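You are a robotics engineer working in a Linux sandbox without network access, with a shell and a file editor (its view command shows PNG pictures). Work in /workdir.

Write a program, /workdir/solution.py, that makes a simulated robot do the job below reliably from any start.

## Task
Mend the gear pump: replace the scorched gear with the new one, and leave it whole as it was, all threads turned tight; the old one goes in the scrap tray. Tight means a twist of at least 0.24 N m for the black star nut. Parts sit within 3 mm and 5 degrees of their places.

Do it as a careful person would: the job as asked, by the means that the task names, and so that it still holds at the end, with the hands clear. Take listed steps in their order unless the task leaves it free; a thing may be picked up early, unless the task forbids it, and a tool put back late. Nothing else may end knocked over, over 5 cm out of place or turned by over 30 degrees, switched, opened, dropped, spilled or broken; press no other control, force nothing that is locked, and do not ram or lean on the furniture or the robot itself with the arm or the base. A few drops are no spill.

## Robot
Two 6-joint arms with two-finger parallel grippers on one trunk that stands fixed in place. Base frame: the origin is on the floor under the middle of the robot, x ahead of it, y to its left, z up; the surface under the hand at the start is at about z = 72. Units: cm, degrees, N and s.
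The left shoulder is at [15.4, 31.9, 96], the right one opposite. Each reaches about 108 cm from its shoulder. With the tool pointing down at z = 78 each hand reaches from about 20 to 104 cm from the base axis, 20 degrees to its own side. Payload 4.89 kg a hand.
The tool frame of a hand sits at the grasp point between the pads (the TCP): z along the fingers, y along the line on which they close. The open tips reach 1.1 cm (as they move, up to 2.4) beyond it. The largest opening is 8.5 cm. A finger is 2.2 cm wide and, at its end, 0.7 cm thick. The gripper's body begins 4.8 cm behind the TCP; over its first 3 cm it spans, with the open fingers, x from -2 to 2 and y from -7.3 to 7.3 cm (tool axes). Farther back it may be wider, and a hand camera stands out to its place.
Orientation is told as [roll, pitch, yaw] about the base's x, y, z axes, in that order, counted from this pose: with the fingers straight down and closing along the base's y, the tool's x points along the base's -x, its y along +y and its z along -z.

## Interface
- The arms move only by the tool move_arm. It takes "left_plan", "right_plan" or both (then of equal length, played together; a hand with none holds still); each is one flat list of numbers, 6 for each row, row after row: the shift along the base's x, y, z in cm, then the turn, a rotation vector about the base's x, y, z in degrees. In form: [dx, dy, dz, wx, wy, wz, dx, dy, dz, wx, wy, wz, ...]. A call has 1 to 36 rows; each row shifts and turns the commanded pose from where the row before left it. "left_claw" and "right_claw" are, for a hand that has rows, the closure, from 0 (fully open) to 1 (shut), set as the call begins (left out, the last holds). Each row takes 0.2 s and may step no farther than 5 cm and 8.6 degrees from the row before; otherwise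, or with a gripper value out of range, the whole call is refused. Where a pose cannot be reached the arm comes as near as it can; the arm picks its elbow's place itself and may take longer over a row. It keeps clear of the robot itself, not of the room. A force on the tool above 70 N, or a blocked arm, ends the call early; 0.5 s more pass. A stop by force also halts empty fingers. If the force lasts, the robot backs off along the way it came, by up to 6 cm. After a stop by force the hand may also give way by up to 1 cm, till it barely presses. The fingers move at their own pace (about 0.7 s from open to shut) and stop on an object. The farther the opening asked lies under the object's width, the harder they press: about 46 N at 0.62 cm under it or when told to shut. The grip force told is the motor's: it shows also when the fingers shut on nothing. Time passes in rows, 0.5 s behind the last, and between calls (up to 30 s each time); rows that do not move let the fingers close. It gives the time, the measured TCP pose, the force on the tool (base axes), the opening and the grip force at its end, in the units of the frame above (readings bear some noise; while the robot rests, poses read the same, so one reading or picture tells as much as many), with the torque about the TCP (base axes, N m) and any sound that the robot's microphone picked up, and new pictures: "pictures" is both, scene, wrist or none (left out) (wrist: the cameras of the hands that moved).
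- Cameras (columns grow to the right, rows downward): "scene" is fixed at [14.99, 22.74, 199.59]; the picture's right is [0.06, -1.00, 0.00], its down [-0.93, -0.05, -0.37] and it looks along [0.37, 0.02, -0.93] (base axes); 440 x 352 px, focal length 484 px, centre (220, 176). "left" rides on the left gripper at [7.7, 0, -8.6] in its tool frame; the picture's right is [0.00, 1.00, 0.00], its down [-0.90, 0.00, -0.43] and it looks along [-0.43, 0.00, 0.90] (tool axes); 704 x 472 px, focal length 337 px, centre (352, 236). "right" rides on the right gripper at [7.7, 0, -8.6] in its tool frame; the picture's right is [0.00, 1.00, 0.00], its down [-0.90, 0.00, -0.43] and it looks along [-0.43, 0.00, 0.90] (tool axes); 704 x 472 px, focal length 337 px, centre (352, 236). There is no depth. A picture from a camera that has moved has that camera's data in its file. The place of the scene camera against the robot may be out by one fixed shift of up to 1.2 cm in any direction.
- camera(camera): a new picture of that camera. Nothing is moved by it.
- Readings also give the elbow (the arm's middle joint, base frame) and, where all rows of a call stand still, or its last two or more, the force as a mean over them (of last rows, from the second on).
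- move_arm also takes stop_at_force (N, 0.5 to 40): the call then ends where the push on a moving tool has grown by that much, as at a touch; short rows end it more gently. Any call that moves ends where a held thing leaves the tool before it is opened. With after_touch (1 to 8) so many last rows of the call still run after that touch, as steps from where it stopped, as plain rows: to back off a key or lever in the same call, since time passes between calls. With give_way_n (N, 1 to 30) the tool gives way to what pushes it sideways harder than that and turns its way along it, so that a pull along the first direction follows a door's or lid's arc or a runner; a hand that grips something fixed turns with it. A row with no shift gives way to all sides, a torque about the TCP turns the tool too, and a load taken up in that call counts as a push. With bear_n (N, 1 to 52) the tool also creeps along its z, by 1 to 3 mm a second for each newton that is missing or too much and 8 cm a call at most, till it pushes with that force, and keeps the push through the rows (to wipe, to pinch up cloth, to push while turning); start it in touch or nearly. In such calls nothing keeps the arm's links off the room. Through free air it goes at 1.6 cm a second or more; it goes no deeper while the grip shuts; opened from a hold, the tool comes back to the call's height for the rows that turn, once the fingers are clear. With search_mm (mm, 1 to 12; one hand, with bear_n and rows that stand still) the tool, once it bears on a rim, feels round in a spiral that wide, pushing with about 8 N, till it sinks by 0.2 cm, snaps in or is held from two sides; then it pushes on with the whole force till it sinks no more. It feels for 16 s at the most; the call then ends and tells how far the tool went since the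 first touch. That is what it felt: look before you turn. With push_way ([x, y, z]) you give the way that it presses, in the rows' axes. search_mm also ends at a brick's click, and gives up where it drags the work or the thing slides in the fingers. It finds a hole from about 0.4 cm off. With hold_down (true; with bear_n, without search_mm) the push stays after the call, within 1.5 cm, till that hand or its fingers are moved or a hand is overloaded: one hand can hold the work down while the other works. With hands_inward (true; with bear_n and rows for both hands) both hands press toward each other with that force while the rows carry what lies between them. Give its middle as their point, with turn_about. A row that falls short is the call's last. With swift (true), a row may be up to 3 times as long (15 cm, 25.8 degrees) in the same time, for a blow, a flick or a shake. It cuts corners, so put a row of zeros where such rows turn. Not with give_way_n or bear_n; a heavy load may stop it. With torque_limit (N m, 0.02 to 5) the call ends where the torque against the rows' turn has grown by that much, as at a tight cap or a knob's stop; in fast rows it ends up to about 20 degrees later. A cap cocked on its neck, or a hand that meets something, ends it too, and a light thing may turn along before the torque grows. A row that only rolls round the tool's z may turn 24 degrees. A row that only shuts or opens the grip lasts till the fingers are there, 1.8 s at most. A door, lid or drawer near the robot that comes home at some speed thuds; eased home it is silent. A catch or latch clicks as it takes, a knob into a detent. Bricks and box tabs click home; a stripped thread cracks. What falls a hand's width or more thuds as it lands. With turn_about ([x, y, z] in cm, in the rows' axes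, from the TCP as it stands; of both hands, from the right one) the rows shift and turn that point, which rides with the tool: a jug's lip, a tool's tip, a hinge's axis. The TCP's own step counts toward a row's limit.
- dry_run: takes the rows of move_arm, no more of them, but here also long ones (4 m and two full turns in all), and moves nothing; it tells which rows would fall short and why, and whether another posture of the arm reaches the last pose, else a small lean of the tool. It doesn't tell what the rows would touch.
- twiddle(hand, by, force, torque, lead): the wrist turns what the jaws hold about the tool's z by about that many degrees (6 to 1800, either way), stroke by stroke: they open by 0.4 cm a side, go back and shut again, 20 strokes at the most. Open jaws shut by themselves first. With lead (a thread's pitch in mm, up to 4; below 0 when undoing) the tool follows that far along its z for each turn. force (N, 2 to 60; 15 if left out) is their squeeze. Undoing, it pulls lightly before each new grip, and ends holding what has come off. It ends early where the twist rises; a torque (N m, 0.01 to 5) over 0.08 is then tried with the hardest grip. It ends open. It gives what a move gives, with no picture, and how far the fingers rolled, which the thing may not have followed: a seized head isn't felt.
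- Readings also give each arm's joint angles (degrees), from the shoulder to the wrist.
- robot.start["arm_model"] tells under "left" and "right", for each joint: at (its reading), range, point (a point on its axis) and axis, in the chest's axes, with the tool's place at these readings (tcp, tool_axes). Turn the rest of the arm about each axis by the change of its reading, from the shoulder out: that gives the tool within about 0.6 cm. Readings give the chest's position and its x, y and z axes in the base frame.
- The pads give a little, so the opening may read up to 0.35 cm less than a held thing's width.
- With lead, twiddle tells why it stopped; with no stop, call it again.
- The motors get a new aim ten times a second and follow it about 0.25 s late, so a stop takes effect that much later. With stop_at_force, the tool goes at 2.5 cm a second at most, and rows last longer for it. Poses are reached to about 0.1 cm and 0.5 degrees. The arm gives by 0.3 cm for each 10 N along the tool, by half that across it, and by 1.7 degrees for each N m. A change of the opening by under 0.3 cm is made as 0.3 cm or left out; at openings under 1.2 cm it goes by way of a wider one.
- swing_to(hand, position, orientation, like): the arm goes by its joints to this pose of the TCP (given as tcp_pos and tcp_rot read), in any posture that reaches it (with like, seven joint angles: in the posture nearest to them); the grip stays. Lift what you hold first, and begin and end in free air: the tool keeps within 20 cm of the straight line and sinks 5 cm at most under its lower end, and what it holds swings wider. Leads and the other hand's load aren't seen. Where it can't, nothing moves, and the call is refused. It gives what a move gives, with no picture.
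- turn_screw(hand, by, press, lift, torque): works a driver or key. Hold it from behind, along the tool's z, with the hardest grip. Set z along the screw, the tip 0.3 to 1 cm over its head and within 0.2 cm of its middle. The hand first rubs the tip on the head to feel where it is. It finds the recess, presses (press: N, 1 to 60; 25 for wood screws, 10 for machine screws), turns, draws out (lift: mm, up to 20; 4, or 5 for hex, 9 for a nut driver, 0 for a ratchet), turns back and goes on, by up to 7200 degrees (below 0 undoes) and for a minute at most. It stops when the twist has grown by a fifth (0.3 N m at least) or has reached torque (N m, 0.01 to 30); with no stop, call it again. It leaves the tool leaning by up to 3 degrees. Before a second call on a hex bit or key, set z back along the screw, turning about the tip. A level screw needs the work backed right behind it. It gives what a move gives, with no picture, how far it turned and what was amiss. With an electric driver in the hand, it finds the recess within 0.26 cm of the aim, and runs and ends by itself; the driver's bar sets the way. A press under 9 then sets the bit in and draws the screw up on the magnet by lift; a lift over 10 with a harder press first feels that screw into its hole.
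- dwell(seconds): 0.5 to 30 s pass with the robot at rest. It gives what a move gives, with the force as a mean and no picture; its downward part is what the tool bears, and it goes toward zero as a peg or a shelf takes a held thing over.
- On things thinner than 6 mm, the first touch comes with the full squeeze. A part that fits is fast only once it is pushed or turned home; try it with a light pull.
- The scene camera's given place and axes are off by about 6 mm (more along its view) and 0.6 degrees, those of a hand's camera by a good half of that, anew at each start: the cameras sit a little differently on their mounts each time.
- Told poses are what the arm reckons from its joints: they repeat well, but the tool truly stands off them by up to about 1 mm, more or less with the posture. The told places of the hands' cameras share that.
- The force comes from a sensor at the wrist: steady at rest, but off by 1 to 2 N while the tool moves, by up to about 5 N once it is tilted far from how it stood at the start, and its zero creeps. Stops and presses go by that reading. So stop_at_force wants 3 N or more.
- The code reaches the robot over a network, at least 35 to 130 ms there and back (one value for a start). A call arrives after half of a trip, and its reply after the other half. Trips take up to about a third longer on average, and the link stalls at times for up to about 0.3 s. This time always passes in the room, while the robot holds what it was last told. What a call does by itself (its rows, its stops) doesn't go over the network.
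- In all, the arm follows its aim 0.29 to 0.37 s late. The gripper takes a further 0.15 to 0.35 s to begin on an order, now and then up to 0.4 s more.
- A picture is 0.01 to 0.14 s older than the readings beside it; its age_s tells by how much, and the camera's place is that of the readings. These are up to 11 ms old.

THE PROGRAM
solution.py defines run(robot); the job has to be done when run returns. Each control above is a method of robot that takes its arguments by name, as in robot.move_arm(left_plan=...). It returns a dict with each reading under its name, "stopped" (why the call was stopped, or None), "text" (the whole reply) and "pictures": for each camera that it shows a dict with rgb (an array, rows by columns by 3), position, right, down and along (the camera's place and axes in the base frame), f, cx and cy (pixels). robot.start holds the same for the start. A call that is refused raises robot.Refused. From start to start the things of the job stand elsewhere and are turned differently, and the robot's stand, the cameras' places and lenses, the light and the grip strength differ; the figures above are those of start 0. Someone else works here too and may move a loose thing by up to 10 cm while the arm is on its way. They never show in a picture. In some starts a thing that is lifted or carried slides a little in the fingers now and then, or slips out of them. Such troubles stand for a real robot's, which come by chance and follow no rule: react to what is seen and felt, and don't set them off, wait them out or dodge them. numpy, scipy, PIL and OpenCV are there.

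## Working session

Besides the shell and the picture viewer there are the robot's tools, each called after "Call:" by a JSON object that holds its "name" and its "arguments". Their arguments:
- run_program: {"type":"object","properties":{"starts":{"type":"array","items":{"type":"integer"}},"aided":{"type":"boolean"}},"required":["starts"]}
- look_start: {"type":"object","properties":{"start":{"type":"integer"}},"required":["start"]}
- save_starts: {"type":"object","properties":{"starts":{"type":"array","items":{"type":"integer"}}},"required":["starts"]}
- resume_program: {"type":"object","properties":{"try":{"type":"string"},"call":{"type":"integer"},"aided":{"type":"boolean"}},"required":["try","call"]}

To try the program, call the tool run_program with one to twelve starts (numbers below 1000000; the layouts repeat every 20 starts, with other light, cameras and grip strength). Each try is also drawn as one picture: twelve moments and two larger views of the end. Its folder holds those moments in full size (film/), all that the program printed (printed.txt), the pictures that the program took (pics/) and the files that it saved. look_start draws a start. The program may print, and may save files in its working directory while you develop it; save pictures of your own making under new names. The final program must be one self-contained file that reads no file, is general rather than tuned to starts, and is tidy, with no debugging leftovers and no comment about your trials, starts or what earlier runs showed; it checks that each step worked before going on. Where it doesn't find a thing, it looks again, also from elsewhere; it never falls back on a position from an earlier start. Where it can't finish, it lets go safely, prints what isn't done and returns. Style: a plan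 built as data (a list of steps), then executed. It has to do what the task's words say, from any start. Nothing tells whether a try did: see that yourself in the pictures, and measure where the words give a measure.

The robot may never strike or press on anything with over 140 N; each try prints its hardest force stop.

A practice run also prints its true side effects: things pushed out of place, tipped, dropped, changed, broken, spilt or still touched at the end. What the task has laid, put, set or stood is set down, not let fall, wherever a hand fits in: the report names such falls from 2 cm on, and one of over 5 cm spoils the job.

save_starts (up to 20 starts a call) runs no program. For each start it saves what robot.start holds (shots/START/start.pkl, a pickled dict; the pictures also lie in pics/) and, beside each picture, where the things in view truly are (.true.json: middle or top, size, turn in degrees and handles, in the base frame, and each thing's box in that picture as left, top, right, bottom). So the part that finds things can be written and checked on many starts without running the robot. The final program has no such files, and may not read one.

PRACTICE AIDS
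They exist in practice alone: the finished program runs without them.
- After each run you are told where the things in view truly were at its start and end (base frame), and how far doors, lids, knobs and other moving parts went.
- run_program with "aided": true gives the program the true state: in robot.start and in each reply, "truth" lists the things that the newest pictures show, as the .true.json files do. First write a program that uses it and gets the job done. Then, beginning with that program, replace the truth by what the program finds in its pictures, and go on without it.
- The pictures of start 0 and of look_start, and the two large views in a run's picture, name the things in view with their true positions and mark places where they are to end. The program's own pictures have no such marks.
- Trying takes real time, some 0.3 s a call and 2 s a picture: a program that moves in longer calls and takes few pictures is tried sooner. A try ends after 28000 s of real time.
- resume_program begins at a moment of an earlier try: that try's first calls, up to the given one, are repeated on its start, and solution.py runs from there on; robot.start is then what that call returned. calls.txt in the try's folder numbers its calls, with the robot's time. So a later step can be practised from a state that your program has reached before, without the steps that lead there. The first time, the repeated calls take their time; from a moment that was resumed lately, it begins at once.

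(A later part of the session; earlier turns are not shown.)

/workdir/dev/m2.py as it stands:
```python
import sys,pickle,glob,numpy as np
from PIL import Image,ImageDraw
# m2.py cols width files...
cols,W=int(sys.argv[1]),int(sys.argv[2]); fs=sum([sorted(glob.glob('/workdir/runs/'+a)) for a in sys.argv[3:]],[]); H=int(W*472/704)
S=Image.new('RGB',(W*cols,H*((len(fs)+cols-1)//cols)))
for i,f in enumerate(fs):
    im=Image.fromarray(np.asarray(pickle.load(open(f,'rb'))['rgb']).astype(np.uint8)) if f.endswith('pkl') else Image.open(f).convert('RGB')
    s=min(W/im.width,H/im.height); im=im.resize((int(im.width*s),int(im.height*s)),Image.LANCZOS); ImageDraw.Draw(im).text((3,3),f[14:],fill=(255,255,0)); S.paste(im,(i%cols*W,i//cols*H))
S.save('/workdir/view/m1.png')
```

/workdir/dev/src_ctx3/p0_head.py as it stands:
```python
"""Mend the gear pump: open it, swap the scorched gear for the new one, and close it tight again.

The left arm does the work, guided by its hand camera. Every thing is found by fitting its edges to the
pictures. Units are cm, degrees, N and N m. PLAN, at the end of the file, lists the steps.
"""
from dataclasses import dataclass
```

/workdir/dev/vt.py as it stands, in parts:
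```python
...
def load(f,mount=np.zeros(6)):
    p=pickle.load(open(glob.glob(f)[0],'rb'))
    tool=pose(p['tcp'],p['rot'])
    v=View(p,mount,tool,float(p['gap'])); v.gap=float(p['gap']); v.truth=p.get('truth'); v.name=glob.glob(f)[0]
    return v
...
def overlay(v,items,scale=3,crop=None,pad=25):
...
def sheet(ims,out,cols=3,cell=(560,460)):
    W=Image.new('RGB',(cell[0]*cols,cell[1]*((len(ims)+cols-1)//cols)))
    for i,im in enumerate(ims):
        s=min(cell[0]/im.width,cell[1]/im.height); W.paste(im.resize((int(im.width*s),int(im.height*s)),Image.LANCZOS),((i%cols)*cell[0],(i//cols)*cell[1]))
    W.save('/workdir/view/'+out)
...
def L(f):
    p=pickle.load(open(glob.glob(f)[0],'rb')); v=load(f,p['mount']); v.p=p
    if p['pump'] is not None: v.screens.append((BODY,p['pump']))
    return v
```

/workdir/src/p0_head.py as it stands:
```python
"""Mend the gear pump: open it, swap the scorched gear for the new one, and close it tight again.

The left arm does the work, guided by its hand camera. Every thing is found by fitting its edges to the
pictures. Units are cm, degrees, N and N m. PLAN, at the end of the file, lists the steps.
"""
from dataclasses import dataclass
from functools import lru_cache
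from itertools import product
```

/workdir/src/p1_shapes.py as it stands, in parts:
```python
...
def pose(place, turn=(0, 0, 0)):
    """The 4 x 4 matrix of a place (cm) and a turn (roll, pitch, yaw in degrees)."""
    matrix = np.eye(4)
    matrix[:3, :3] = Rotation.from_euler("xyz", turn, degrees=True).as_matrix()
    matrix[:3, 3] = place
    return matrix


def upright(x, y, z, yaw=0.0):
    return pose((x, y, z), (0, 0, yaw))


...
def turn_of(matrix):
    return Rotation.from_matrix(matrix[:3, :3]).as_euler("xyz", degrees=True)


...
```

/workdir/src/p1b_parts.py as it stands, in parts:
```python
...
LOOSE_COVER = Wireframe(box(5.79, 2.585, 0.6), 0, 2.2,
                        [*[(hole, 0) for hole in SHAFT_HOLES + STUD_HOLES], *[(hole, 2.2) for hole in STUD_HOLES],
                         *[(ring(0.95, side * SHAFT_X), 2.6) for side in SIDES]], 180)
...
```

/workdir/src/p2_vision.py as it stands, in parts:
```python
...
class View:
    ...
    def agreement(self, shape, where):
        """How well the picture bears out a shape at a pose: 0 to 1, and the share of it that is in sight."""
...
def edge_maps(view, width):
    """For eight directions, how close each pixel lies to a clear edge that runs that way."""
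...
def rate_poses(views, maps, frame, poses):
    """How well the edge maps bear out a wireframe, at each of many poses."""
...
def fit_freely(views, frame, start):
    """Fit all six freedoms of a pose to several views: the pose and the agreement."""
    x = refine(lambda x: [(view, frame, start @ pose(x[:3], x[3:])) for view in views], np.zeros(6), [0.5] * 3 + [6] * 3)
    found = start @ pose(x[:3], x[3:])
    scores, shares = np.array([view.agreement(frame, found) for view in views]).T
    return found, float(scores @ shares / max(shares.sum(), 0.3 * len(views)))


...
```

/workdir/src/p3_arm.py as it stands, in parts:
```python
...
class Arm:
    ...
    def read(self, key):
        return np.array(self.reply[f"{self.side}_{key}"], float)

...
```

Call:
{"name": "run_program", "arguments": {"starts": [29,30,31,32], "aided": true}}

```text
start 29: the program ran to its end; ended at 414 s after 229 calls; force stops 0; side effects: pressed on wallx+ with the arm or base; picture: runs/023_start29/film.png
truly, at the start (base frame, cm): new gear middle [64.1, -6.8, 75.5], turned -52.0 degrees; bronze wear plate middle [54.5, 15.0, 78.6], turned -90.0 degrees; gear pump cover middle [54.5, 15.0, 80.3], turned -90.0 degrees; black star nut middle [54.5, 19.7, 82.3], turned -90.0 degrees; black star nut middle [54.5, 10.3, 82.3], turned -90.0 degrees; scrap top [65.0, 37.0, 72.4], turned -90.0 degrees; wooden gear holder middle [64.1, -6.8, 72.9], turned -52.0 degrees; scrap tray middle [65.0, 37.0, 73.5], turned -90.0 degrees; gear pump leaflet middle [83.2, 17.0, 85.3], turned -91.0 degrees; thin blue hose middle [54.2, -27.7, 72.4]; thin blue hose middle [64.9, -27.7, 72.4]; thin blue hose middle [43.5, -27.7, 72.4]
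truly, at the end (base frame, cm): steel drive gear middle [54.5, 16.6, 78.3], turned -90.0 degrees; new gear middle [64.1, -6.8, 75.5], turned -52.0 degrees; bronze wear plate middle [54.5, 15.0, 78.6], turned -90.0 degrees; gear pump cover middle [46.6, 28.0, 77.8], turned -91.0 degrees; black star nut middle [48.0, 15.9, 73.0], turned 74.0 degrees; black star nut middle [48.4, 6.2, 73.0], turned -113.0 degrees; scorched gear middle [54.5, 13.4, 78.3], turned -72.0 degrees; scrap top [65.0, 37.0, 72.4], turned -90.0 degrees; scrap tray middle [65.0, 37.0, 73.5], turned -90.0 degrees; gear pump leaflet middle [83.2, 17.0, 85.3], turned -91.0 degrees; blue hose coupler middle [41.2, -38.2, 72.8], turned -127.0 degrees; blue hose coupler middle [45.8, -38.2, 72.8], turned -146.0 degrees
Trouble with the step to take off the cover: induced drop.
solution.py:904: UserWarning: Gimbal lock detected. Setting third angle to zero since it is not possible to uniquely determine all angles.
  for rest, hand in sorted(hands, key=lambda pair: abs(turn_of(pair[1])[2] - turn_of(grasp.hand)[2])):
solution.py:1412: UserWarning: Gimbal lock detected. Setting third angle to zero since it is not possible to uniquely determine all angles.
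  if isinstance(v,Grasp): return f"G{_f(v.hand)} open{v.opening} plain={v.plain} rest{_f(v.rest)} yaw{v.yaw:.0f}"
solution.py:1424: UserWarning: Gimbal lock detected. Setting third angle to zero since it is not possible to uniquely determine all angles.
  head=fn.__name__+"("+" ".join(_f(x) for x in a if not callable(x) or isinstance(x,Shape))+")"
Trouble with the step to take off the cover: a move was stopped (stopped in row 13 (left hand): the arm was blocked (forearm on something outside); the commanded pose is now the measured one).
Trouble with the step to take off the cover: a move was stopped (stopped in row 3 (left hand): the arm was blocked (forearm on something outside); the commanded pose is now the measured one).
Trouble with the step to take off the cover: a move was stopped (stopped in row 2 (left hand): the arm was blocked (forearm on something outside); the commanded pose is now the measured one).
Trouble with the step to take off the cover: a move was stopped (stopped in row 3 (left hand): the arm was blocked (forearm on something outside); the commanded pose is now the measured one).
Trouble with the step to take off the cover: a move was stopped (stopped in row 2 (left hand): the arm was blocked (forearm on something outside); the commanded pose is now the measured one).
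Not done: take off the cover; take off the wear plate; inspect the gears; put the scorched gear in the scrap tray; inspect the empty pocket; fit the new gear; fit the wear plate; fit the cover; screw on the second nut; screw on the first nut; tighten the second nut; tighten the first nut; withdraw and check the pump.

start 30: the program ran to its end; ended at 528 s after 279 calls; force stops 0; side effects: none; picture: runs/023_start30/film.png
truly, at the start (base frame, cm): new gear middle [71.9, 19.3, 75.5], turned -95.0 degrees; bronze wear plate middle [59.5, 25.0, 78.6], turned -90.0 degrees; gear pump cover middle [59.5, 25.0, 80.3], turned -90.0 degrees; black star nut middle [59.5, 29.7, 82.3], turned -90.0 degrees; black star nut middle [59.5, 20.3, 82.3], turned -90.0 degrees; scrap top [70.0, 47.0, 72.4], turned -90.0 degrees; thin blue hose middle [59.2, -17.7, 72.4]; thin blue hose middle [48.5, -17.7, 72.4]; wooden gear holder middle [71.9, 19.3, 72.9], turned -95.0 degrees; thin blue hose middle [69.9, -17.7, 72.4]
truly, at the end (base frame, cm): steel drive gear middle [59.5, 26.6, 78.3], turned -90.0 degrees; new gear middle [71.9, 19.3, 75.5], turned -95.0 degrees; bronze wear plate middle [59.5, 25.0, 78.6], turned -91.0 degrees; gear pump cover middle [49.9, 31.1, 74.6], turned -81.0 degrees; black star nut middle [44.1, 20.0, 73.7], turned -83.0 degrees; black star nut middle [49.6, 17.0, 73.0], turned -162.0 degrees; scorched gear middle [59.5, 23.4, 78.3], turned -72.0 degrees; scrap top [70.0, 47.0, 72.4], turned -90.0 degrees; wooden gear holder middle [71.9, 19.3, 72.9], turned -95.0 degrees; scrap tray middle [70.0, 47.0, 73.5], turned -90.0 degrees; gear pump leaflet middle [90.7, 20.7, 85.3], turned -85.0 degrees
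Trouble with the step to take off the cover: induced drop.
Trouble with the step to take off the cover: the cover is not to be seen.
Trouble with the step to take off the cover: the cover is not to be seen.
Trouble with the step to take off the cover: the cover is not to be seen.
Trouble with the step to take off the cover: the cover is not to be seen.
Trouble with the step to take off the cover: the cover is not to be seen.
Not done: take off the cover; take off the wear plate; inspect the gears; put the scorched gear in the scrap tray; inspect the empty pocket; fit the new gear; fit the wear plate; fit the cover; screw on the second nut; screw on the first nut; tighten the second nut; tighten the first nut; withdraw and check the pump.

start 31: the program ran to its end; ended at 711 s after 438 calls; force stops 0; side effects: gp nut0 on the floor; picture: runs/023_start31/film.png
truly, at the start (base frame, cm): new gear middle [61.6, 13.4, 75.5], turned -70.0 degrees; bronze wear plate middle [54.5, 25.0, 78.6], turned -90.0 degrees; gear pump cover middle [54.5, 25.0, 80.3], turned -90.0 degrees; black star nut middle [54.5, 29.7, 82.3], turned -90.0 degrees; black star nut middle [54.5, 20.3, 82.3], turned -90.0 degrees; scrap top [65.0, 47.0, 72.4], turned -90.0 degrees; wooden gear holder middle [61.6, 13.4, 72.9], turned -70.0 degrees; thin blue hose middle [43.5, -17.7, 72.4]; thin blue hose middle [54.2, -17.7, 72.4]
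truly, at the end (base frame, cm): steel drive gear middle [54.5, 26.6, 78.3], turned -90.0 degrees; new gear middle [54.5, 23.4, 78.3], turned -71.0 degrees; bronze wear plate middle [45.2, 21.6, 72.4], turned -98.0 degrees; gear pump cover middle [54.5, 39.9, 73.3], turned -128.0 degrees; black star nut middle [30.5, -11.7, 1.0], turned 116.0 degrees; black star nut middle [68.5, 24.9, 73.0], turned -160.0 degrees; scorched gear middle [64.9, 47.3, 74.9], turned -90.0 degrees; scrap top [65.1, 47.0, 72.4], turned -90.0 degrees; wooden gear holder middle [61.6, 13.4, 72.9], turned -70.0 degrees; scrap tray middle [65.1, 47.0, 73.5], turned -90.0 degrees; gear pump leaflet middle [85.1, 32.6, 85.3], turned -88.0 degrees
Trouble with the step to take off the cover: induced drop.
Trouble with the step to take off the wear plate: induced drop.
Trouble with the step to fit the wear plate: induced drop.
solution.py:904: UserWarning: Gimbal lock detected. Setting third angle to zero since it is not possible to uniquely determine all angles.
  for rest, hand in sorted(hands, key=lambda pair: abs(turn_of(pair[1])[2] - turn_of(grasp.hand)[2])):
Trouble with the step to fit the wear plate: the fingers cannot get at the wear plate.
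Trouble with the step to fit the wear plate: the fingers cannot get at the wear plate.
Trouble with the step to fit the wear plate: the fingers cannot get at the wear plate.
Trouble with the step to fit the wear plate: the fingers cannot get at the wear plate.
Trouble with the step to fit the wear plate: the fingers cannot get at the wear plate.
Not done: fit the wear plate; fit the cover; screw on the second nut; screw on the first nut; tighten the second nut; tighten the first nut; withdraw and check the pump.

start 32: the program ran to its end; ended at 1159 s after 646 calls; force stops 0; side effects: none; picture: runs/023_start32/film.png
truly, at the start (base frame, cm): new gear middle [47.9, 4.9, 75.5], turned -104.0 degrees; bronze wear plate middle [49.5, 20.0, 78.6], turned -90.0 degrees; gear pump cover middle [49.5, 20.0, 80.3], turned -90.0 degrees; black star nut middle [49.5, 24.7, 82.3], turned -90.0 degrees; black star nut middle [49.5, 15.3, 82.3], turned -90.0 degrees; scrap top [60.0, 42.0, 72.4], turned -90.0 degrees; wooden gear holder middle [47.9, 4.9, 72.9], turned -104.0 degrees; scrap tray middle [60.0, 42.0, 73.5], turned -90.0 degrees; gear pump leaflet middle [79.2, 16.1, 85.3], turned -91.0 degrees; thin blue hose middle [49.2, -22.7, 72.4]
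truly, at the end (base frame, cm): bronze wear plate middle [49.5, 19.9, 78.6], turned 90.0 degrees; gear pump cover middle [49.6, 20.0, 80.3], turned -90.0 degrees; black star nut middle [49.5, 24.7, 82.3], turned -22.0 degrees; black star nut middle [49.5, 15.3, 82.3], turned -24.0 degrees; scorched gear middle [59.9, 42.4, 74.9], turned -55.0 degrees; scrap top [60.0, 42.0, 72.4], turned -90.0 degrees; wooden gear holder middle [48.0, 4.9, 72.9], turned -104.0 degrees; scrap tray middle [60.0, 42.0, 73.5], turned -90.0 degrees; gear pump leaflet middle [79.2, 16.1, 85.3], turned -91.0 degrees; blue hose coupler middle [36.2, -33.2, 72.8], turned -127.0 degrees
Trouble with the step to take off the cover: induced drop.
Trouble with the step to take off the wear plate: induced drop.
Trouble with the step to fit the wear plate: induced drop.
Trouble with the step to fit the wear plate: the wear plate is not to be seen.
Trouble with the step to fit the wear plate: the wear plate is not to be seen.
Trouble with the step to fit the cover: induced drop.
Trouble with the step to fit the cover: the cover is not to be seen.
The pump is mended.
```

```bash
cd /workdir && grep -h "INJ" runs/023_*/log.txt | cut -c1-200; echo; awk '/INJ/{f=1} f' runs/023_start29/log.txt | grep -v "HOLDER\|TRAY\|spot_by" | cut -c1-210 | head -90
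```

```text
   INJ cover at [-0.7  2.4] -> [(array([-14.7,  -3.2,   1.3]), -74.0, 180)] gap 0.0
   INJ cover at [-0.8  4.6] -> [(array([-9.6,  6.1,  2.7]), -81.0, 90)] gap 0.0
   INJ cover at [-1.3  7.1] -> [(array([-0. , 14.8,  1.4]), -128.0, 0)] gap 0.0
   INJ wear plate at [-0.4 -2. ] -> [(array([ -6.2, -12. ,   1.2]), -124.0, 7)] gap 0.0
   INJ wear plate at [-0.7 -3. ] -> [(array([-9.3, -3.5,  0.5]), -98.0, 0)] gap 0.0
   INJ cover at [-0.2  0.9] -> [(array([-0.3,  0.8, 11.7]), -90.0, 0)] gap 5.22
   INJ wear plate at [ 3.9 -6.9] -> [(array([ 9. , -8.1,  0.9]), -153.0, 171)] gap 0.0
   INJ wear plate at [ 0.6 -1. ] -> [(array([ 1.7, -1.8,  8.9]), 90.0, 115)] gap 0.96
   INJ cover at [-1.1  6.1] -> [(array([-5.3, 10.8,  1.7]), -122.0, 10)] gap 0.0

   INJ cover at [-0.7  2.4] -> [(array([-14.7,  -3.2,   1.3]), -74.0, 180)] gap 0.0
  !! set_down Trouble('induced drop')
 !! take_off Trouble('induced drop')
 > recover()
  #176 t315  p[53.77 17.35 86.  ] r[ -0.1   0.  -90.1] F[-1.  -0.5 -0.2] Tz0.03 g0.0/29.9 HELD [  5.67 -13.94 -12.72] yaw -74.0 tilt 180
  #177 t317 left_c=0.13 p[53.77 17.35 86.  ] r[ -0.1   0.  -90.1] F[-0.5 -0.1 -0.3] Tz0.03 g7.49/0.2 
  #178 t319  p[53.74 17.35 90.04] r[  0.    0.  -90.1] F[-1.2 -0.5 -0.7] Tz0.01 g7.49/0.0 
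  #179 t320  p[53.73 17.36 96.07] r[  0.    0.  -90.1] F[-1.  -0.4 -1. ] Tz-0.01 g7.49/0.0 
 > take_off( cover)
  > find( cover)
   > survey()
    #180 t324 left_c=0.00 p[ 50.51  30.79 105.7 ] r[ 0.1 15.1 -0.3] F[-1.1 -0.5  0. ] Tz-0.02 g8.53/0.0 
    #181 t325 left_c=0.00 p[ 50.52  30.78 105.7 ] r[ 0.1 15.1 -0.3] F[-0.9 -0.7  0.1] Tz-0.01 g8.53/0.1 
    PIC v026 #182
    #183 t327 left_c=0.00 p[ 50.47   2.71 105.68] r[ 0.2 15.1 -0.3] F[-1.1 -0.2  0.2] Tz-0.02 g8.53/0.2 
    #184 t328 left_c=0.00 p[ 50.49   2.74 105.7 ] r[ 0.1 15.1 -0.3] F[-1.2  0.3  0.4] Tz0.0 g8.53/0.0 
    PIC v027 #185
    #186 t331 left_c=0.00 p[ 56.53  16.81 107.65] r[-0.3 25.  -0.1] F[-1.2 -0.4 -0.1] Tz-0.01 g8.53/0.1 
    #187 t332 left_c=0.00 p[ 56.53  16.77 107.63] r[-0.2 25.  -0.1] F[-1.2 -0.5  0.2] Tz-0.02 g8.53/0.0 
    PIC v028 #188
   = survey -> (, , ) [2.5s]
   = locate_loose((, , ) LOOSE_COVER [272577] ) -> (<[39.74 11.61 74.57] [179.2  -0.1 -74.1]>, 0.83) [8.5s]
   > look_round( cover)
    #189 t346 left_c=0.00 p[39.69 11.6  88.53] r[-0.1 -0.2 -0.1] F[-0.9  0.1  0.2] Tz0.04 g8.53/0.1 
    #190 t347 left_c=0.00 p[39.7  11.6  88.52] r[-0.1 -0.1 -0.1] F[-1.1 -0.4  0.6] Tz0.03 g8.53/0.2 
    PIC v029 #191
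    #192 t350 left_c=0.00 p[39.71 11.6  88.51] r[ 0.1 -0.1 80. ] F[-1.3 -0.4  0.4] Tz0.02 g8.53/0.1 
    #193 t351 left_c=0.00 p[39.71 11.6  88.52] r[ 0.1 -0.1 79.9] F[-1.1 -0.7  0.3] Tz0.02 g8.53/0.0 
    PIC v030 #194
    #195 t357 left_c=0.00 p[39.7  11.59 88.53] r[  0.1  -0.1 -90. ] F[-1.2 -0.5  0.1] Tz0.01 g8.53/0.0 
    #196 t357 left_c=0.00 p[39.7  11.59 88.53] r[  0.1  -0.1 -89.9] F[-1.  -0.3  0.4] Tz0.02 g8.53/0.0 
    PIC v031 #197
    = fit_freely((, , ) LOOSE_COVER <[39.74 11.61 74.57] [179.2  -0.1 -74.1]>) -> (<[39.72 11.63 74.52] [-179.7    0.   -74.2]>, 0.89) 
    = fit_freely((, , ) LOOSE_COVER <[39.72 11.63 74.52] [-179.7    0.   -74.2]>) -> (<[39.72 11.63 74.52] [-179.7    0.   -74.2]>, 0.89) 
   = look_round -> True 
  > keep_spot( cover)
  > pick( cover)
   > choose_grasp( cover)
    > keep_spot( cover)
   = choose_grasp -> G<[40.37  9.36 74.64] [  0.3  35.  -74. ]> open7.0 plain=False rest<[-1.3  0.   5.8] [180. -90.   0.]> yaw-90 [4.7s]
   #202 t365 left_c=0.18 p[41.05  6.55 86.11] r[  0.2  35.  -74.3] F[-1.  -0.6  0.1] Tz-0.07 g7.06/0.0 
   #203 t369 stop_a=12 left_c=0.18 p[41.14  6.5  78.69] r[  0.1  35.  -74.3] F[-0.9 -0.9  0.3] Tz-0.06 g7.06/0.1 
   #204 t372 stop_a=6 p[40.32  9.25 74.55] r[  0.2  35.  -74.3] F[-1.  -1.5 -0.2] Tz-0.11 g7.06/0.1 
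   #205 t374 left_c=1.00 p[40.34  9.24 74.55] r[  0.1  34.9 -74.4] F[-1.1 -1.1  0.8] Tz-0.08 g5.18/37.6 HELD [-1.37  0.04 -2.48] yaw -74.0 tilt 180
  > lift()
   #206 t376 stop_a=20 p[40.28  9.32 76.56] r[  0.1  34.8 -74.4] F[-1.4 -0.9 -3.8] Tz-0.15 g5.18/37.9 HELD [-1.37  0.1  -2.49] yaw -74.0 tilt 180
  > set_down( <[48.47 36.2  77.76] [ 90. -90.   0.]>)
   #207 t378  p[40.36  9.27 91.38] r[  0.1  34.8 -74.4] F[-0.8 -1.  -4.3] Tz-0.09 g5.18/37.9 HELD [-1.34  0.01 -2.49] yaw -74.0 tilt 180
   #208 t382  p[47.01 30.82 91.36] r[  0.1 -41.3 -88.3] F[-1.4  0.8 -2.5] Tz0.15 g5.18/37.2 HELD [-1.5  -0.03 -2.49] yaw -88.0 tilt 104 the left forearm leant on something, up to 104 N hardest press of base, tr
  !! set_down Trouble('a move was stopped (stopped in row 13 (left hand): the arm was blocked (forearm on something outside); the commanded pose is now the measured one)')
 !! take_off Trouble('a move was stopped (stopped in row 13 (left hand): the arm was blocked (forearm on something outside); the commanded pose is now the measured one)')
 > recover()
  #209 t383  p[47.   30.8  91.38] r[  0.1 -41.3 -88.3] F[-1.4  0.5 -2.2] Tz0.16 g5.18/38.0 HELD [-1.46 -0.02 -2.42] yaw -88.0 tilt 104 hardest press of base, trunk or arm so far: 43 N stops so far: 1
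  #210 t385  p[46.67 30.78 92.89] r[ -0.2 -41.3 -88.3] F[-1.3  0.7 -2.2] Tz0.13 g5.18/37.9 HELD [-1.41  0.02 -2.48] yaw -87.0 tilt 104 the left forearm leant on something, up to 51 N hardest press of base, trun
 > take_off( cover)
  > keep_spot( cover)
  > set_down( <[48.47 36.2  77.76] [ 90. -90.   0.]>)
   #212 t387  p[46.67 30.12 92.74] r[  0.1 -43.4 -89.3] F[-1.   1.  -1.8] Tz0.12 g5.18/37.1 HELD [-1.5   0.02 -2.49] yaw -89.0 tilt 102 the left forearm leant on something, up to 66 N hardest press of base, tru
  !! set_down Trouble('a move was stopped (stopped in row 3 (left hand): the arm was blocked (forearm on something outside); the commanded pose is now the measured one)')
 !! take_off Trouble('a move was stopped (stopped in row 3 (left hand): the arm was blocked (forearm on something outside); the commanded pose is now the measured one)')
 > recover()
  #213 t389  p[46.68 30.1  92.76] r[  0.1 -43.4 -89.3] F[-1.3  1.1 -2.1] Tz0.16 g5.18/37.6 HELD [-1.46  0.01 -2.56] yaw -89.0 tilt 102 hardest press of base, trunk or arm so far: 51 N stops so far: 3
 > take_off( cover)
  > keep_spot( cover)
  > set_down( <[48.47 36.2  77.76] [ 90. -90.   0.]>)
   #215 t391  p[46.76 29.59 92.62] r[  0.2 -44.7 -89.7] F[-1.   0.8 -2.3] Tz0.11 g5.18/37.7 HELD [-1.49  0.03 -2.49] yaw -90.0 tilt 100 the left forearm leant on something, up to 81 N hardest press of base, tru
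  !! set_down Trouble('a move was stopped (stopped in row 2 (left hand): the arm was blocked (forearm on something outside); the commanded pose is now the measured one)')
 !! take_off Trouble('a move was stopped (stopped in row 2 (left hand): the arm was blocked (forearm on something outside); the commanded pose is now the measured one)')
 > recover()
  #216 t392  p[46.76 29.57 92.64] r[  0.3 -44.7 -89.8] F[-1.   1.2 -2. ] Tz0.12 g5.18/37.5 HELD [-1.45  0.02 -2.42] yaw -90.0 tilt 100 hardest press of base, trunk or arm so far: 51 N stops so far: 4
 > take_off( cover)
  > keep_spot( cover)
  > set_down( <[48.47 36.2  77.76] [ 90. -90.   0.]>)
   #218 t394  p[46.48 28.96 92.46] r[  0.2 -47.2 -90.9] F[-0.9  1.1 -2.4] Tz0.12 g5.18/37.4 HELD [-1.44  0.02 -2.51] yaw -91.0 tilt 98 the left forearm leant on something, up to 351 N hardest press of base, tru
  !! set_down Trouble('a move was stopped (stopped in row 3 (left hand): the arm was blocked (forearm on something outside); the commanded pose is now the measured one)')
 !! take_off Trouble('a move was stopped (stopped in row 3 (left hand): the arm was blocked (forearm on something outside); the commanded pose is now the measured one)')
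 > recover()
  #219 t396  p[46.49 28.94 92.48] r[  0.2 -47.2 -91. ] F[-1.   0.7 -2.2] Tz0.12 g5.18/37.7 HELD [-1.47  0.02 -2.51] yaw -91.0 tilt 98 hardest press of base, trunk or arm so far: 325 N stops so far: 5
 > take_off( cover)
  > keep_spot( cover)
  > set_down( <[48.47 36.2  77.76] [ 90. -90.   0.]>)
   #221 t398  p[46.59 28.47 92.42] r[  0.1 -48.  -90.9] F[-1.1  0.6 -2.3] Tz0.15 g5.18/37.8 HELD [-1.44  0.02 -2.47] yaw -90.0 tilt 97 the left forearm leant on something, up to 72 N hardest press of base, trun
  !! set_down Trouble('a move was stopped (stopped in row 2 (left hand): the arm was blocked (forearm on something outside); the commanded pose is now the measured one)')
 !! take_off Trouble('a move was stopped (stopped in row 2 (left hand): the arm was blocked (forearm on something outside); the commanded pose is now the measured one)')
 > recover()
  #222 t399  p[46.6  28.47 92.43] r[  0.1 -48.  -91. ] F[-1.2  0.7 -2.3] Tz0.17 g5.18/37.8 HELD [-1.45  0.01 -2.47] yaw -91.0 tilt 97 hardest press of base, trunk or arm so far: 325 N stops so far: 6
 > let_go()
  > keep_spot( cover)
  > set_down( <[48.47 36.2  77.76] [ 90. -90.   0.]>)
   #224 t401  p[46.64 28.18 92.26] r[  0.2 -48.5 -91.2] F[-1.2  1.1 -2.4] Tz0.15 g5.18/37.2 HELD [-1.48 -0.03 -2.49] yaw -91.0 tilt 97 the left forearm leant on something, up to 83 N hardest press of base, trun
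```

View /workdir/runs/023_start29/film.png

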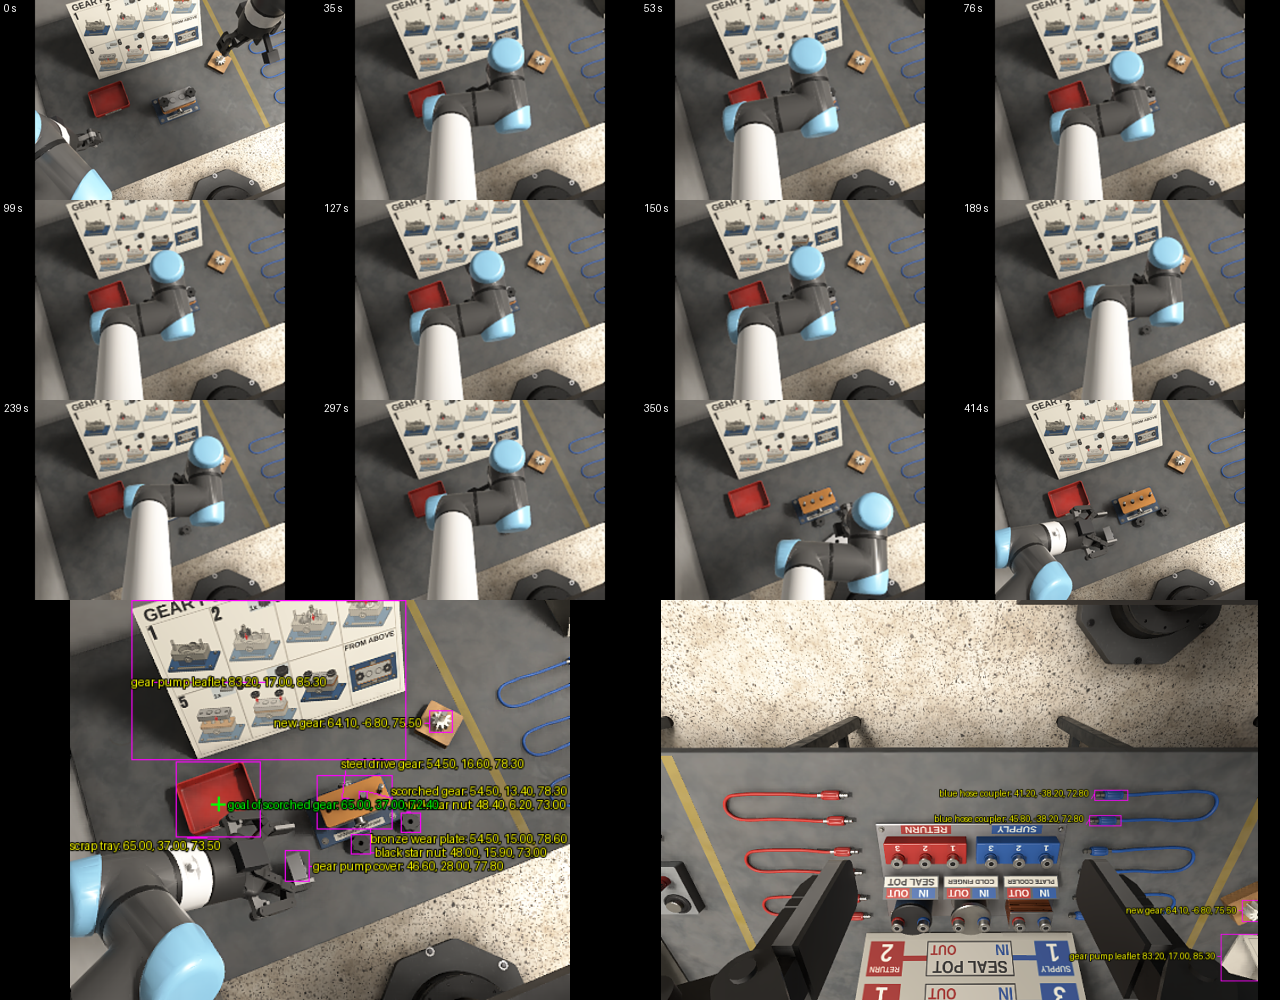

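```bash
cd /workdir
awk '/INJ/{f=1} f' runs/023_start30/log.txt | grep "locate_loose\|fit_freely\|PIC" | cut -c1-170 | head -30; echo; awk '/INJ/{n++} n>=3' runs/023_start31/log.txt | grep -v "HOLDER\|TRAY\|spot_by\|#" | cut -c1-170 | head -24; python dev/m2.py 3 500 '023_start30/v02[6-8].pkl' 
```

```text
    PIC v026 #182
    PIC v027 #185
    PIC v028 #188
   = locate_loose((, , ) LOOSE_COVER [250705] ) -> (<[56.39 24.23 77.95] [-93.3  11.9  88. ]>, 0.53) [7.9s]
    PIC v029 #191
    PIC v030 #194
    PIC v031 #197
    = fit_freely((, , ) LOOSE_COVER <[56.39 24.23 77.95] [-93.3  11.9  88. ]>) -> (<[56.81 24.24 76.25] [-94.5   0.7  89.3]>, 0.47) 
    = fit_freely((, , ) LOOSE_COVER <[56.81 24.24 76.25] [-94.5   0.7  89.3]>) -> (<[56.81 24.23 76.23] [-94.5   0.4  89.4]>, 0.48) 
    PIC v032 #201
    PIC v033 #204
    PIC v034 #207
   = locate_loose((, , ) LOOSE_COVER [257450] ) -> (<[56.5  24.93 76.82] [ 91.5   9.3 -89.1]>, 0.52) [7.9s]
    PIC v035 #210
    PIC v036 #213
    PIC v037 #216
    = fit_freely((, , ) LOOSE_COVER <[56.5  24.93 76.82] [ 91.5   9.3 -89.1]>) -> (<[56.62 25.19 76.23] [ 89.9   0.7 -90.4]>, 0.43) 
    = fit_freely((, , ) LOOSE_COVER <[56.62 25.19 76.23] [ 89.9   0.7 -90.4]>) -> (<[56.62 25.2  76.23] [ 89.9   0.5 -90.4]>, 0.43) 
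    PIC v038 #222
    PIC v039 #225
    PIC v040 #228
   = locate_loose((, , ) LOOSE_COVER [258839] ) -> (<[56.46 24.61 78.14] [ 94.8 -23.4 -93.8]>, 0.44) [9.1s]
    PIC v041 #231
    PIC v042 #234
    PIC v043 #237
    = fit_freely((, , ) LOOSE_COVER <[56.46 24.61 78.14] [ 94.8 -23.4 -93.8]>) -> (<[56.8  24.23 76.33] [ 94.8  -2.8 -90.8]>, 0.48) 
    = fit_freely((, , ) LOOSE_COVER <[56.8  24.23 76.33] [ 94.8  -2.8 -90.8]>) -> (<[56.8  24.28 76.32] [ 94.7  -0.2 -90.5]>, 0.49) 
    PIC v044 #241
    PIC v045 #244
    PIC v046 #247

   INJ wear plate at [-0.7 -3. ] -> [(array([-9.3, -3.5,  0.5]), -98.0, 0)] gap 0.0
  !! insert Trouble('induced drop')
 !! put_on Trouble('induced drop')
 > recover()
 > put_on( wear plate)
  > find( wear plate)
   > survey()
   = survey -> (, , ) [3.0s]
   = locate_loose((, , ) LOOSE_PLATE [289370] ) -> (<[45.24 21.61 71.94] [ 0.8  0.5 82.2]>, 0.83) [9.2s]
   > look_down_on( wear plate)
    = locate( PLATE <[45.24 21.61 71.92] [ 0.   0.  82.2]> 2.00 15) -> (<[45.21 21.65 71.92] [ 0.   0.  82.1]>, 0.93) 
   = look_down_on -> True 
  > pick( wear plate)
   > choose_grasp( wear plate)
    > keep_spot( wear plate)
   !! choose_grasp Trouble('the fingers cannot get at the wear plate')
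  !! pick Trouble('the fingers cannot get at the wear plate')
 !! put_on Trouble('the fingers cannot get at the wear plate')
 > recover()
 > put_on( wear plate)
  > find( wear plate)
   > look_down_on( wear plate)
    = locate( PLATE <[45.21 21.65 71.92] [ 0.   0.  82.1]> 2.00 15) -> (<[45.2  21.64 71.92] [ 0.   0.  82.2]>, 0.94) 
   = look_down_on -> True 
```

View /workdir/view/m1.png

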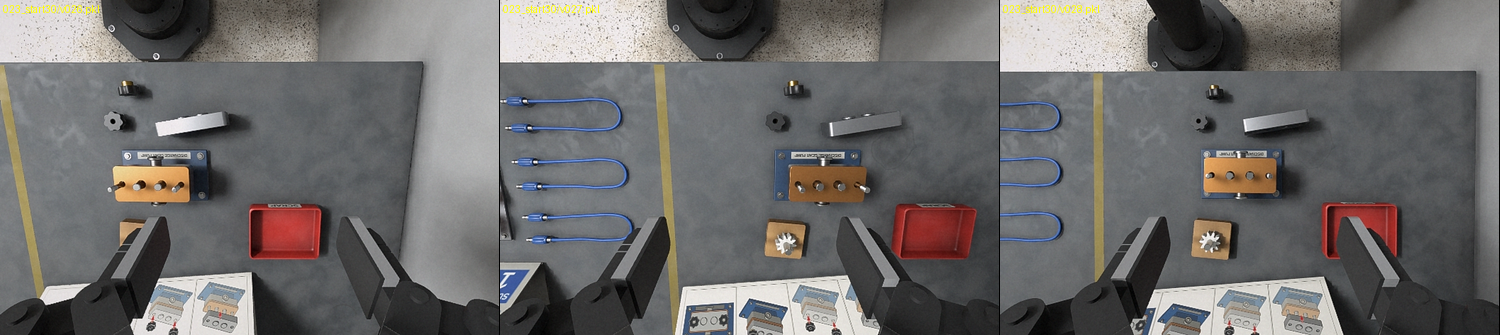

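```bash
cd /workdir && cat dev/vt.py; cat dev/t19.py
```

```text
import sys,pickle,glob,time
exec(open("/workdir/src/p0_head.py").read())
import numpy as np
np.set_printoptions(suppress=True, precision=3, linewidth=200)
for f in ('p1_shapes','p1b_parts','p2_vision'):
    try: exec(open(f'/workdir/src/{f}.py').read())
    except FileNotFoundError: pass
from PIL import Image, ImageDraw
def load(f,mount=np.zeros(6)):
    p=pickle.load(open(glob.glob(f)[0],'rb'))
    tool=pose(p['tcp'],p['rot'])
    v=View(p,mount,tool,float(p['gap'])); v.gap=float(p['gap']); v.truth=p.get('truth'); v.name=glob.glob(f)[0]
    return v
def tru(v,name,near=None):
    c=[t for t in v.truth if t['name']==name and 'centre' in t]
    if not c: return None
    if near is not None: c.sort(key=lambda t:np.linalg.norm(np.subtract(t['centre'][:2],near[:2])))
    t=c[0]; return upright(t['centre'][0],t['centre'][1],t['foot_top_z'][0],t['yaw'])
def overlay(v,items,scale=3,crop=None,pad=25):
    im=Image.fromarray(np.clip(255*(v.rgb/255)**.8,0,255).astype(np.uint8)).resize((v.rgb.shape[1]*scale,v.rgb.shape[0]*scale),Image.BICUBIC)
    d=ImageDraw.Draw(im); allp=[]
    for it in items:
        shape,where=it[:2]; others=it[2] if len(it)>2 else ()
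        P=moved(where,shape.points); s=v.sees(P)&shape.shown(where,v.camera[:3,3]); px=(v.project(P)+.5)*scale; allp.append(px[s])
        for (x,y),k in zip(px,s):
            if k: d.ellipse([x-1,y-1,x+1,y+1],fill=(0,255,0))
    if crop is None:
        a=np.vstack(allp)
        if len(a): crop=(*(a.min(0)-pad),*(a.max(0)+pad))
    else: crop=[c*scale for c in crop]
    if crop is not None: im=im.crop([int(c) for c in crop])
    ImageDraw.Draw(im).text((3,3),v.name[-36:],fill=(255,255,0))
    return im
def sheet(ims,out,cols=3,cell=(560,460)):
    W=Image.new('RGB',(cell[0]*cols,cell[1]*((len(ims)+cols-1)//cols)))
    for i,im in enumerate(ims):
        s=min(cell[0]/im.width,cell[1]/im.height); W.paste(im.resize((int(im.width*s),int(im.height*s)),Image.LANCZOS),((i%cols)*cell[0],(i//cols)*cell[1]))
    W.save('/workdir/view/'+out)
def ortho(v,where,z,hx,hy,ppc=100):
    gx,gy=np.meshgrid(np.arange(-hx*ppc,hx*ppc+1)/ppc,np.arange(-hy*ppc,hy*ppc+1)/ppc)
    px=v.project(moved(where,np.dstack([gx,gy,np.full_like(gx,z)]))).astype(np.float32)
    im=Image.fromarray(np.clip(255*(np.maximum(cv2.remap(v.rgb,px[...,0],px[...,1],cv2.INTER_CUBIC),0)/255)**.8,0,255).astype(np.uint8)); d=ImageDraw.Draw(im)
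    for x in np.arange(-int(hx),int(hx)+.1,1):
        for y in np.arange(-int(hy),int(hy)+.1,1):
            u,w=(x+hx)*ppc,(y+hy)*ppc; d.ellipse([u-1.5,w-1.5,u+1.5,w+1.5],fill=(255,0,0) if x or y else (0,255,0))
    return im
def L(f):
    p=pickle.load(open(glob.glob(f)[0],'rb')); v=load(f,p['mount']); v.p=p
    if p['pump'] is not None: v.screens.append((BODY,p['pump']))
    return v
exec(open('/workdir/dev/vt.py').read())
rng=np.random.default_rng(0)
for d in ('019_start26','019_start28','019_start24'):
    Ls=open(f'/workdir/runs/{d}/log.txt').read(); import re
    n=re.findall(r'PIC (v\d+)',Ls[Ls.index('> survey'):])[:3]
    V=[L(f'/workdir/runs/{d}/{k}.pkl') for k in n]; pump=V[0].p['pump']
    for fr,nm in((LOOSE_GEAR,'new gear'),(LOOSE_NUT,'black star nut'),(LOOSE_PLATE,'bronze wear plate'),(LOOSE_COVER,'gear pump cover')):
        def possible(P,slack):
            pts=np.einsum('nij,kj->nki',P[:,:3,:3],fr.points[fr.rim][::8])+P[:,None,:3,3]; q=moved(np.linalg.inv(pump),pts.reshape(-1,3))
            d=np.min([distance_to(s,q) for s in BODY]+[q[:,2]],axis=0).reshape(len(P),-1).min(1); return d>-slack
        N=150000; places=pump[:3,3]+np.c_[rng.uniform(-19,19,N),rng.uniform(-30,30,N),rng.choice([0,0,2,10],N)*rng.random(N)]
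        t=time.time(); w,s=locate_loose(V,fr,places,possible,rng); T=[t for v in V for t in v.truth if t['name']==nm]
        print(d,nm,moved(w,(0,0,fr.points[:,2].max()/2)),tilt_of(w).round(),round(s,2),T[0]['centre'],'at truth',round(fit_freely(V,fr,upright(*T[0]['centre'][:2],T[0]['foot_top_z'][0],T[0]['yaw']))[1],2),round(time.time()-t,1))
```

```bash
cd /workdir && python - <<'E'
import pickle,numpy as np
s=pickle.load(open('shots/0/start.pkl','rb'))
m=s['arm_model']['left']
print(m if not isinstance(m,dict) else '\n'.join(f"{k}: {v}" for k,v in m.items()))
E
grep -n "set_down" runs/023_start31/log.txt | cut -c1-100; python - <<'E'
import pickle,glob,json,numpy as np
for i in range(20):
    s=pickle.load(open(f'/workdir/shots/{i}/start.pkl','rb'))
    T={}
    for f in glob.glob(f'/workdir/shots/{i}/pics/*.true.json'):
        d=json.load(open(f)); d=d if isinstance(d,list) else d.get('things',d)
        for t in d: T[t['name']]=t
    c=lambda n: np.array(T[n].get('centre',T[n].get('middle')))[:2] if n in T else np.array([np.nan]*2)
    p=c('gear pump cover'); print(i,p.round(1),'holder',(c('wooden gear holder')-p).round(1),'leaflet',(c('gear pump leaflet')-p).round(1),'hand',np.round(s['left_tcp_pos'],0))
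E
```

```text
at: [-42.62, -18.59, 0.01, 109.72, 91.18, 90.01, -42.61]
range: [[-170.0, 170.0], [-95.0, 112.0], [0.0, 0.0], [2.0, 164.0], [-66.0, 273.0], [-170.0, 170.0], [-175.0, 175.0]]
point: [[6.0, 42.0, 0.0], [15.34, 31.84, 0.0], [15.34, 31.84, 0.0], [-3.5, 32.31, 40.28], [25.34, 58.85, 39.51], [33.94, 49.5, 39.51], [41.31, 56.28, 29.51]]
axis: [[0.0, 0.0, -1.0], [-0.6771, 0.7359, 0.0], [0.0, 0.0, 0.0], [-0.6771, 0.7359, 0.0], [0.6771, -0.7359, 0.0], [0.7359, 0.6771, 0.0008], [-0.0004, -0.0007, 1.0]]
slides: [False, False, False, False, False, False, False]
tcp: [41.31, 56.29, 15.31]
tool_axes: [[-1.0, -0.0002, -0.0004], [-0.0002, 1.0, 0.0007], [0.0004, 0.0007, -1.0]]
177:  > set_down( <[44.52 25.07 71.92] [0. 0. 0.]>)
296:  > set_down( <[68.52 25.07 71.92] [0. 0. 0.]>)
335:  > set_down( <[50.52 47.07 71.92] [  0.    0.  -89.8]>)
343:  !! set_down Trouble('induced drop')
429:  > set_down( <[50.52  7.07 71.92] [  0.    0.  -89.8]>)
437:  !! set_down Trouble('induced drop')
521:  > set_down( <[50.52  7.07 71.92] [ 0.   0.  90.2]>)
576:  > set_down( <[65.04 47.35 72.32] [ 0.   0.  90.4]>)
0 [59.5 25. ] holder [ -1.9 -16.5] leaflet [nan nan] hand [ 41.  56. 111.]
1 [49.5 20. ] holder [  6.4 -19.5] leaflet [28.7  7.2] hand [ 46.  43. 108.]
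2 [54.5 20. ] holder [  2.4 -20.4] leaflet [nan nan] hand [ 45.  50. 102.]
3 [59.5 25. ] holder [  7.9 -23. ] leaflet [28.4 -2.8] hand [ 55.  56. 110.]
4 [39.5 15. ] holder [ -0.6 -14.2] leaflet [29.7 -3.4] hand [ 38.  47. 105.]
5 [49.5 25. ] holder [ -2.1 -20.6] leaflet [31.4  6.6] hand [ 47.  50. 103.]
6 [44.5 25. ] holder [  6.3 -18.1] leaflet [28.5 -7.9] hand [ 41.  50. 106.]
7 [44.5 25. ] holder [ 10.1 -14.1] leaflet [nan nan] hand [ 39.  47. 111.]
8 [54.5 15. ] holder [  0.9 -25.1] leaflet [30.6 -4. ] hand [ 43.  42. 108.]
9 [54.5 15. ] holder [  9.6 -21.8] leaflet [nan nan] hand [ 44.  46. 104.]
10 [59.5 25. ] holder [nan nan] leaflet [nan nan] hand [ 41.  49. 106.]
11 [54.5 25. ] holder [  7.1 -11.6] leaflet [nan nan] hand [ 33.  45. 102.]
12 [49.5 20. ] holder [ -1.6 -15.1] leaflet [29.7 -3.9] hand [ 45.  42. 110.]
13 [54.5 30. ] holder [ 10.1 -18.1] leaflet [nan nan] hand [ 43.  48. 112.]
14 [39.5 15. ] holder [  9.  -15.5] leaflet [29.3 -3.6] hand [ 35.  44. 109.]
15 [59.5 15. ] holder [ -2.2 -17. ] leaflet [nan nan] hand [ 40.  39. 111.]
16 [39.5 30. ] holder [ 11.1 -20.8] leaflet [31.8 -3.3] hand [ 42.  55. 104.]
17 [49.5 25. ] holder [11.7 -4.8] leaflet [nan nan] hand [ 38.  52. 110.]
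18 [49.5 20. ] holder [  9.8 -21.6] leaflet [30.   4.6] hand [ 38.  49. 102.]
19 [54.5 20. ] holder [  2.  -14.7] leaflet [nan nan] hand [ 40.  51. 107.]
```

```bash
cd /workdir && cat > dev/t20.py <<'E'
exec(open('/workdir/dev/vt.py').read())
V=[L(f'/workdir/runs/023_start30/v0{k}.pkl') for k in (26,27,28)]
T=[t for t in V[0].truth if 'cover' in t['name']][0]; print(T)
best=None
for roll in (90,-90):
    w=pose(T['centre'],(roll,0,T['yaw']))@upright(0,0,-1.3)
    f,s=fit_freely(V,LOOSE_COVER,w); print(roll,f[:3,3],turn_of(f),s,[np.round(v.agreement(LOOSE_COVER,f),2) for v in V])
    for width in (13,9,5,3):
        maps=[edge_maps(v,width) for v in V]
        print(width,rate_poses(V,maps,LOOSE_COVER,np.array([f,pose((56.39,24.23,77.95),(-93.3,11.9,88.))])))
    if best is None or s>best[1]: best=(f,s)
sheet([overlay(v,[(LOOSE_COVER,best[0])],4,pad=120) for v in V],'o.png',3,(500,350))
E
python dev/t20.py
```

```text
{'name': 'gear pump cover', 'centre': [49.9, 31.1, 74.6], 'size': [11.6, 5.2, 2.6], 'yaw': -81.0, 'tilt': 90, 'foot_top_z': [72.0, 77.2]}
90 [51.051 31.284 74.523] [ 89.719   0.197 -80.846] 0.7227011936132611 [array([0.84, 0.33]), array([0.74, 0.33]), array([0.65, 0.61])]
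13 [0.428 0.397]
9 [0.445 0.415]
5 [0.468 0.444]
3 [0.446 0.447]
-90 [48.878 30.931 74.535] [-90.305   0.307 -80.845] 0.7274076933716958 [array([0.84, 0.33]), array([0.74, 0.33]), array([0.66, 0.64])]
13 [0.432 0.397]
9 [0.449 0.415]
5 [0.478 0.444]
3 [0.465 0.447]
```

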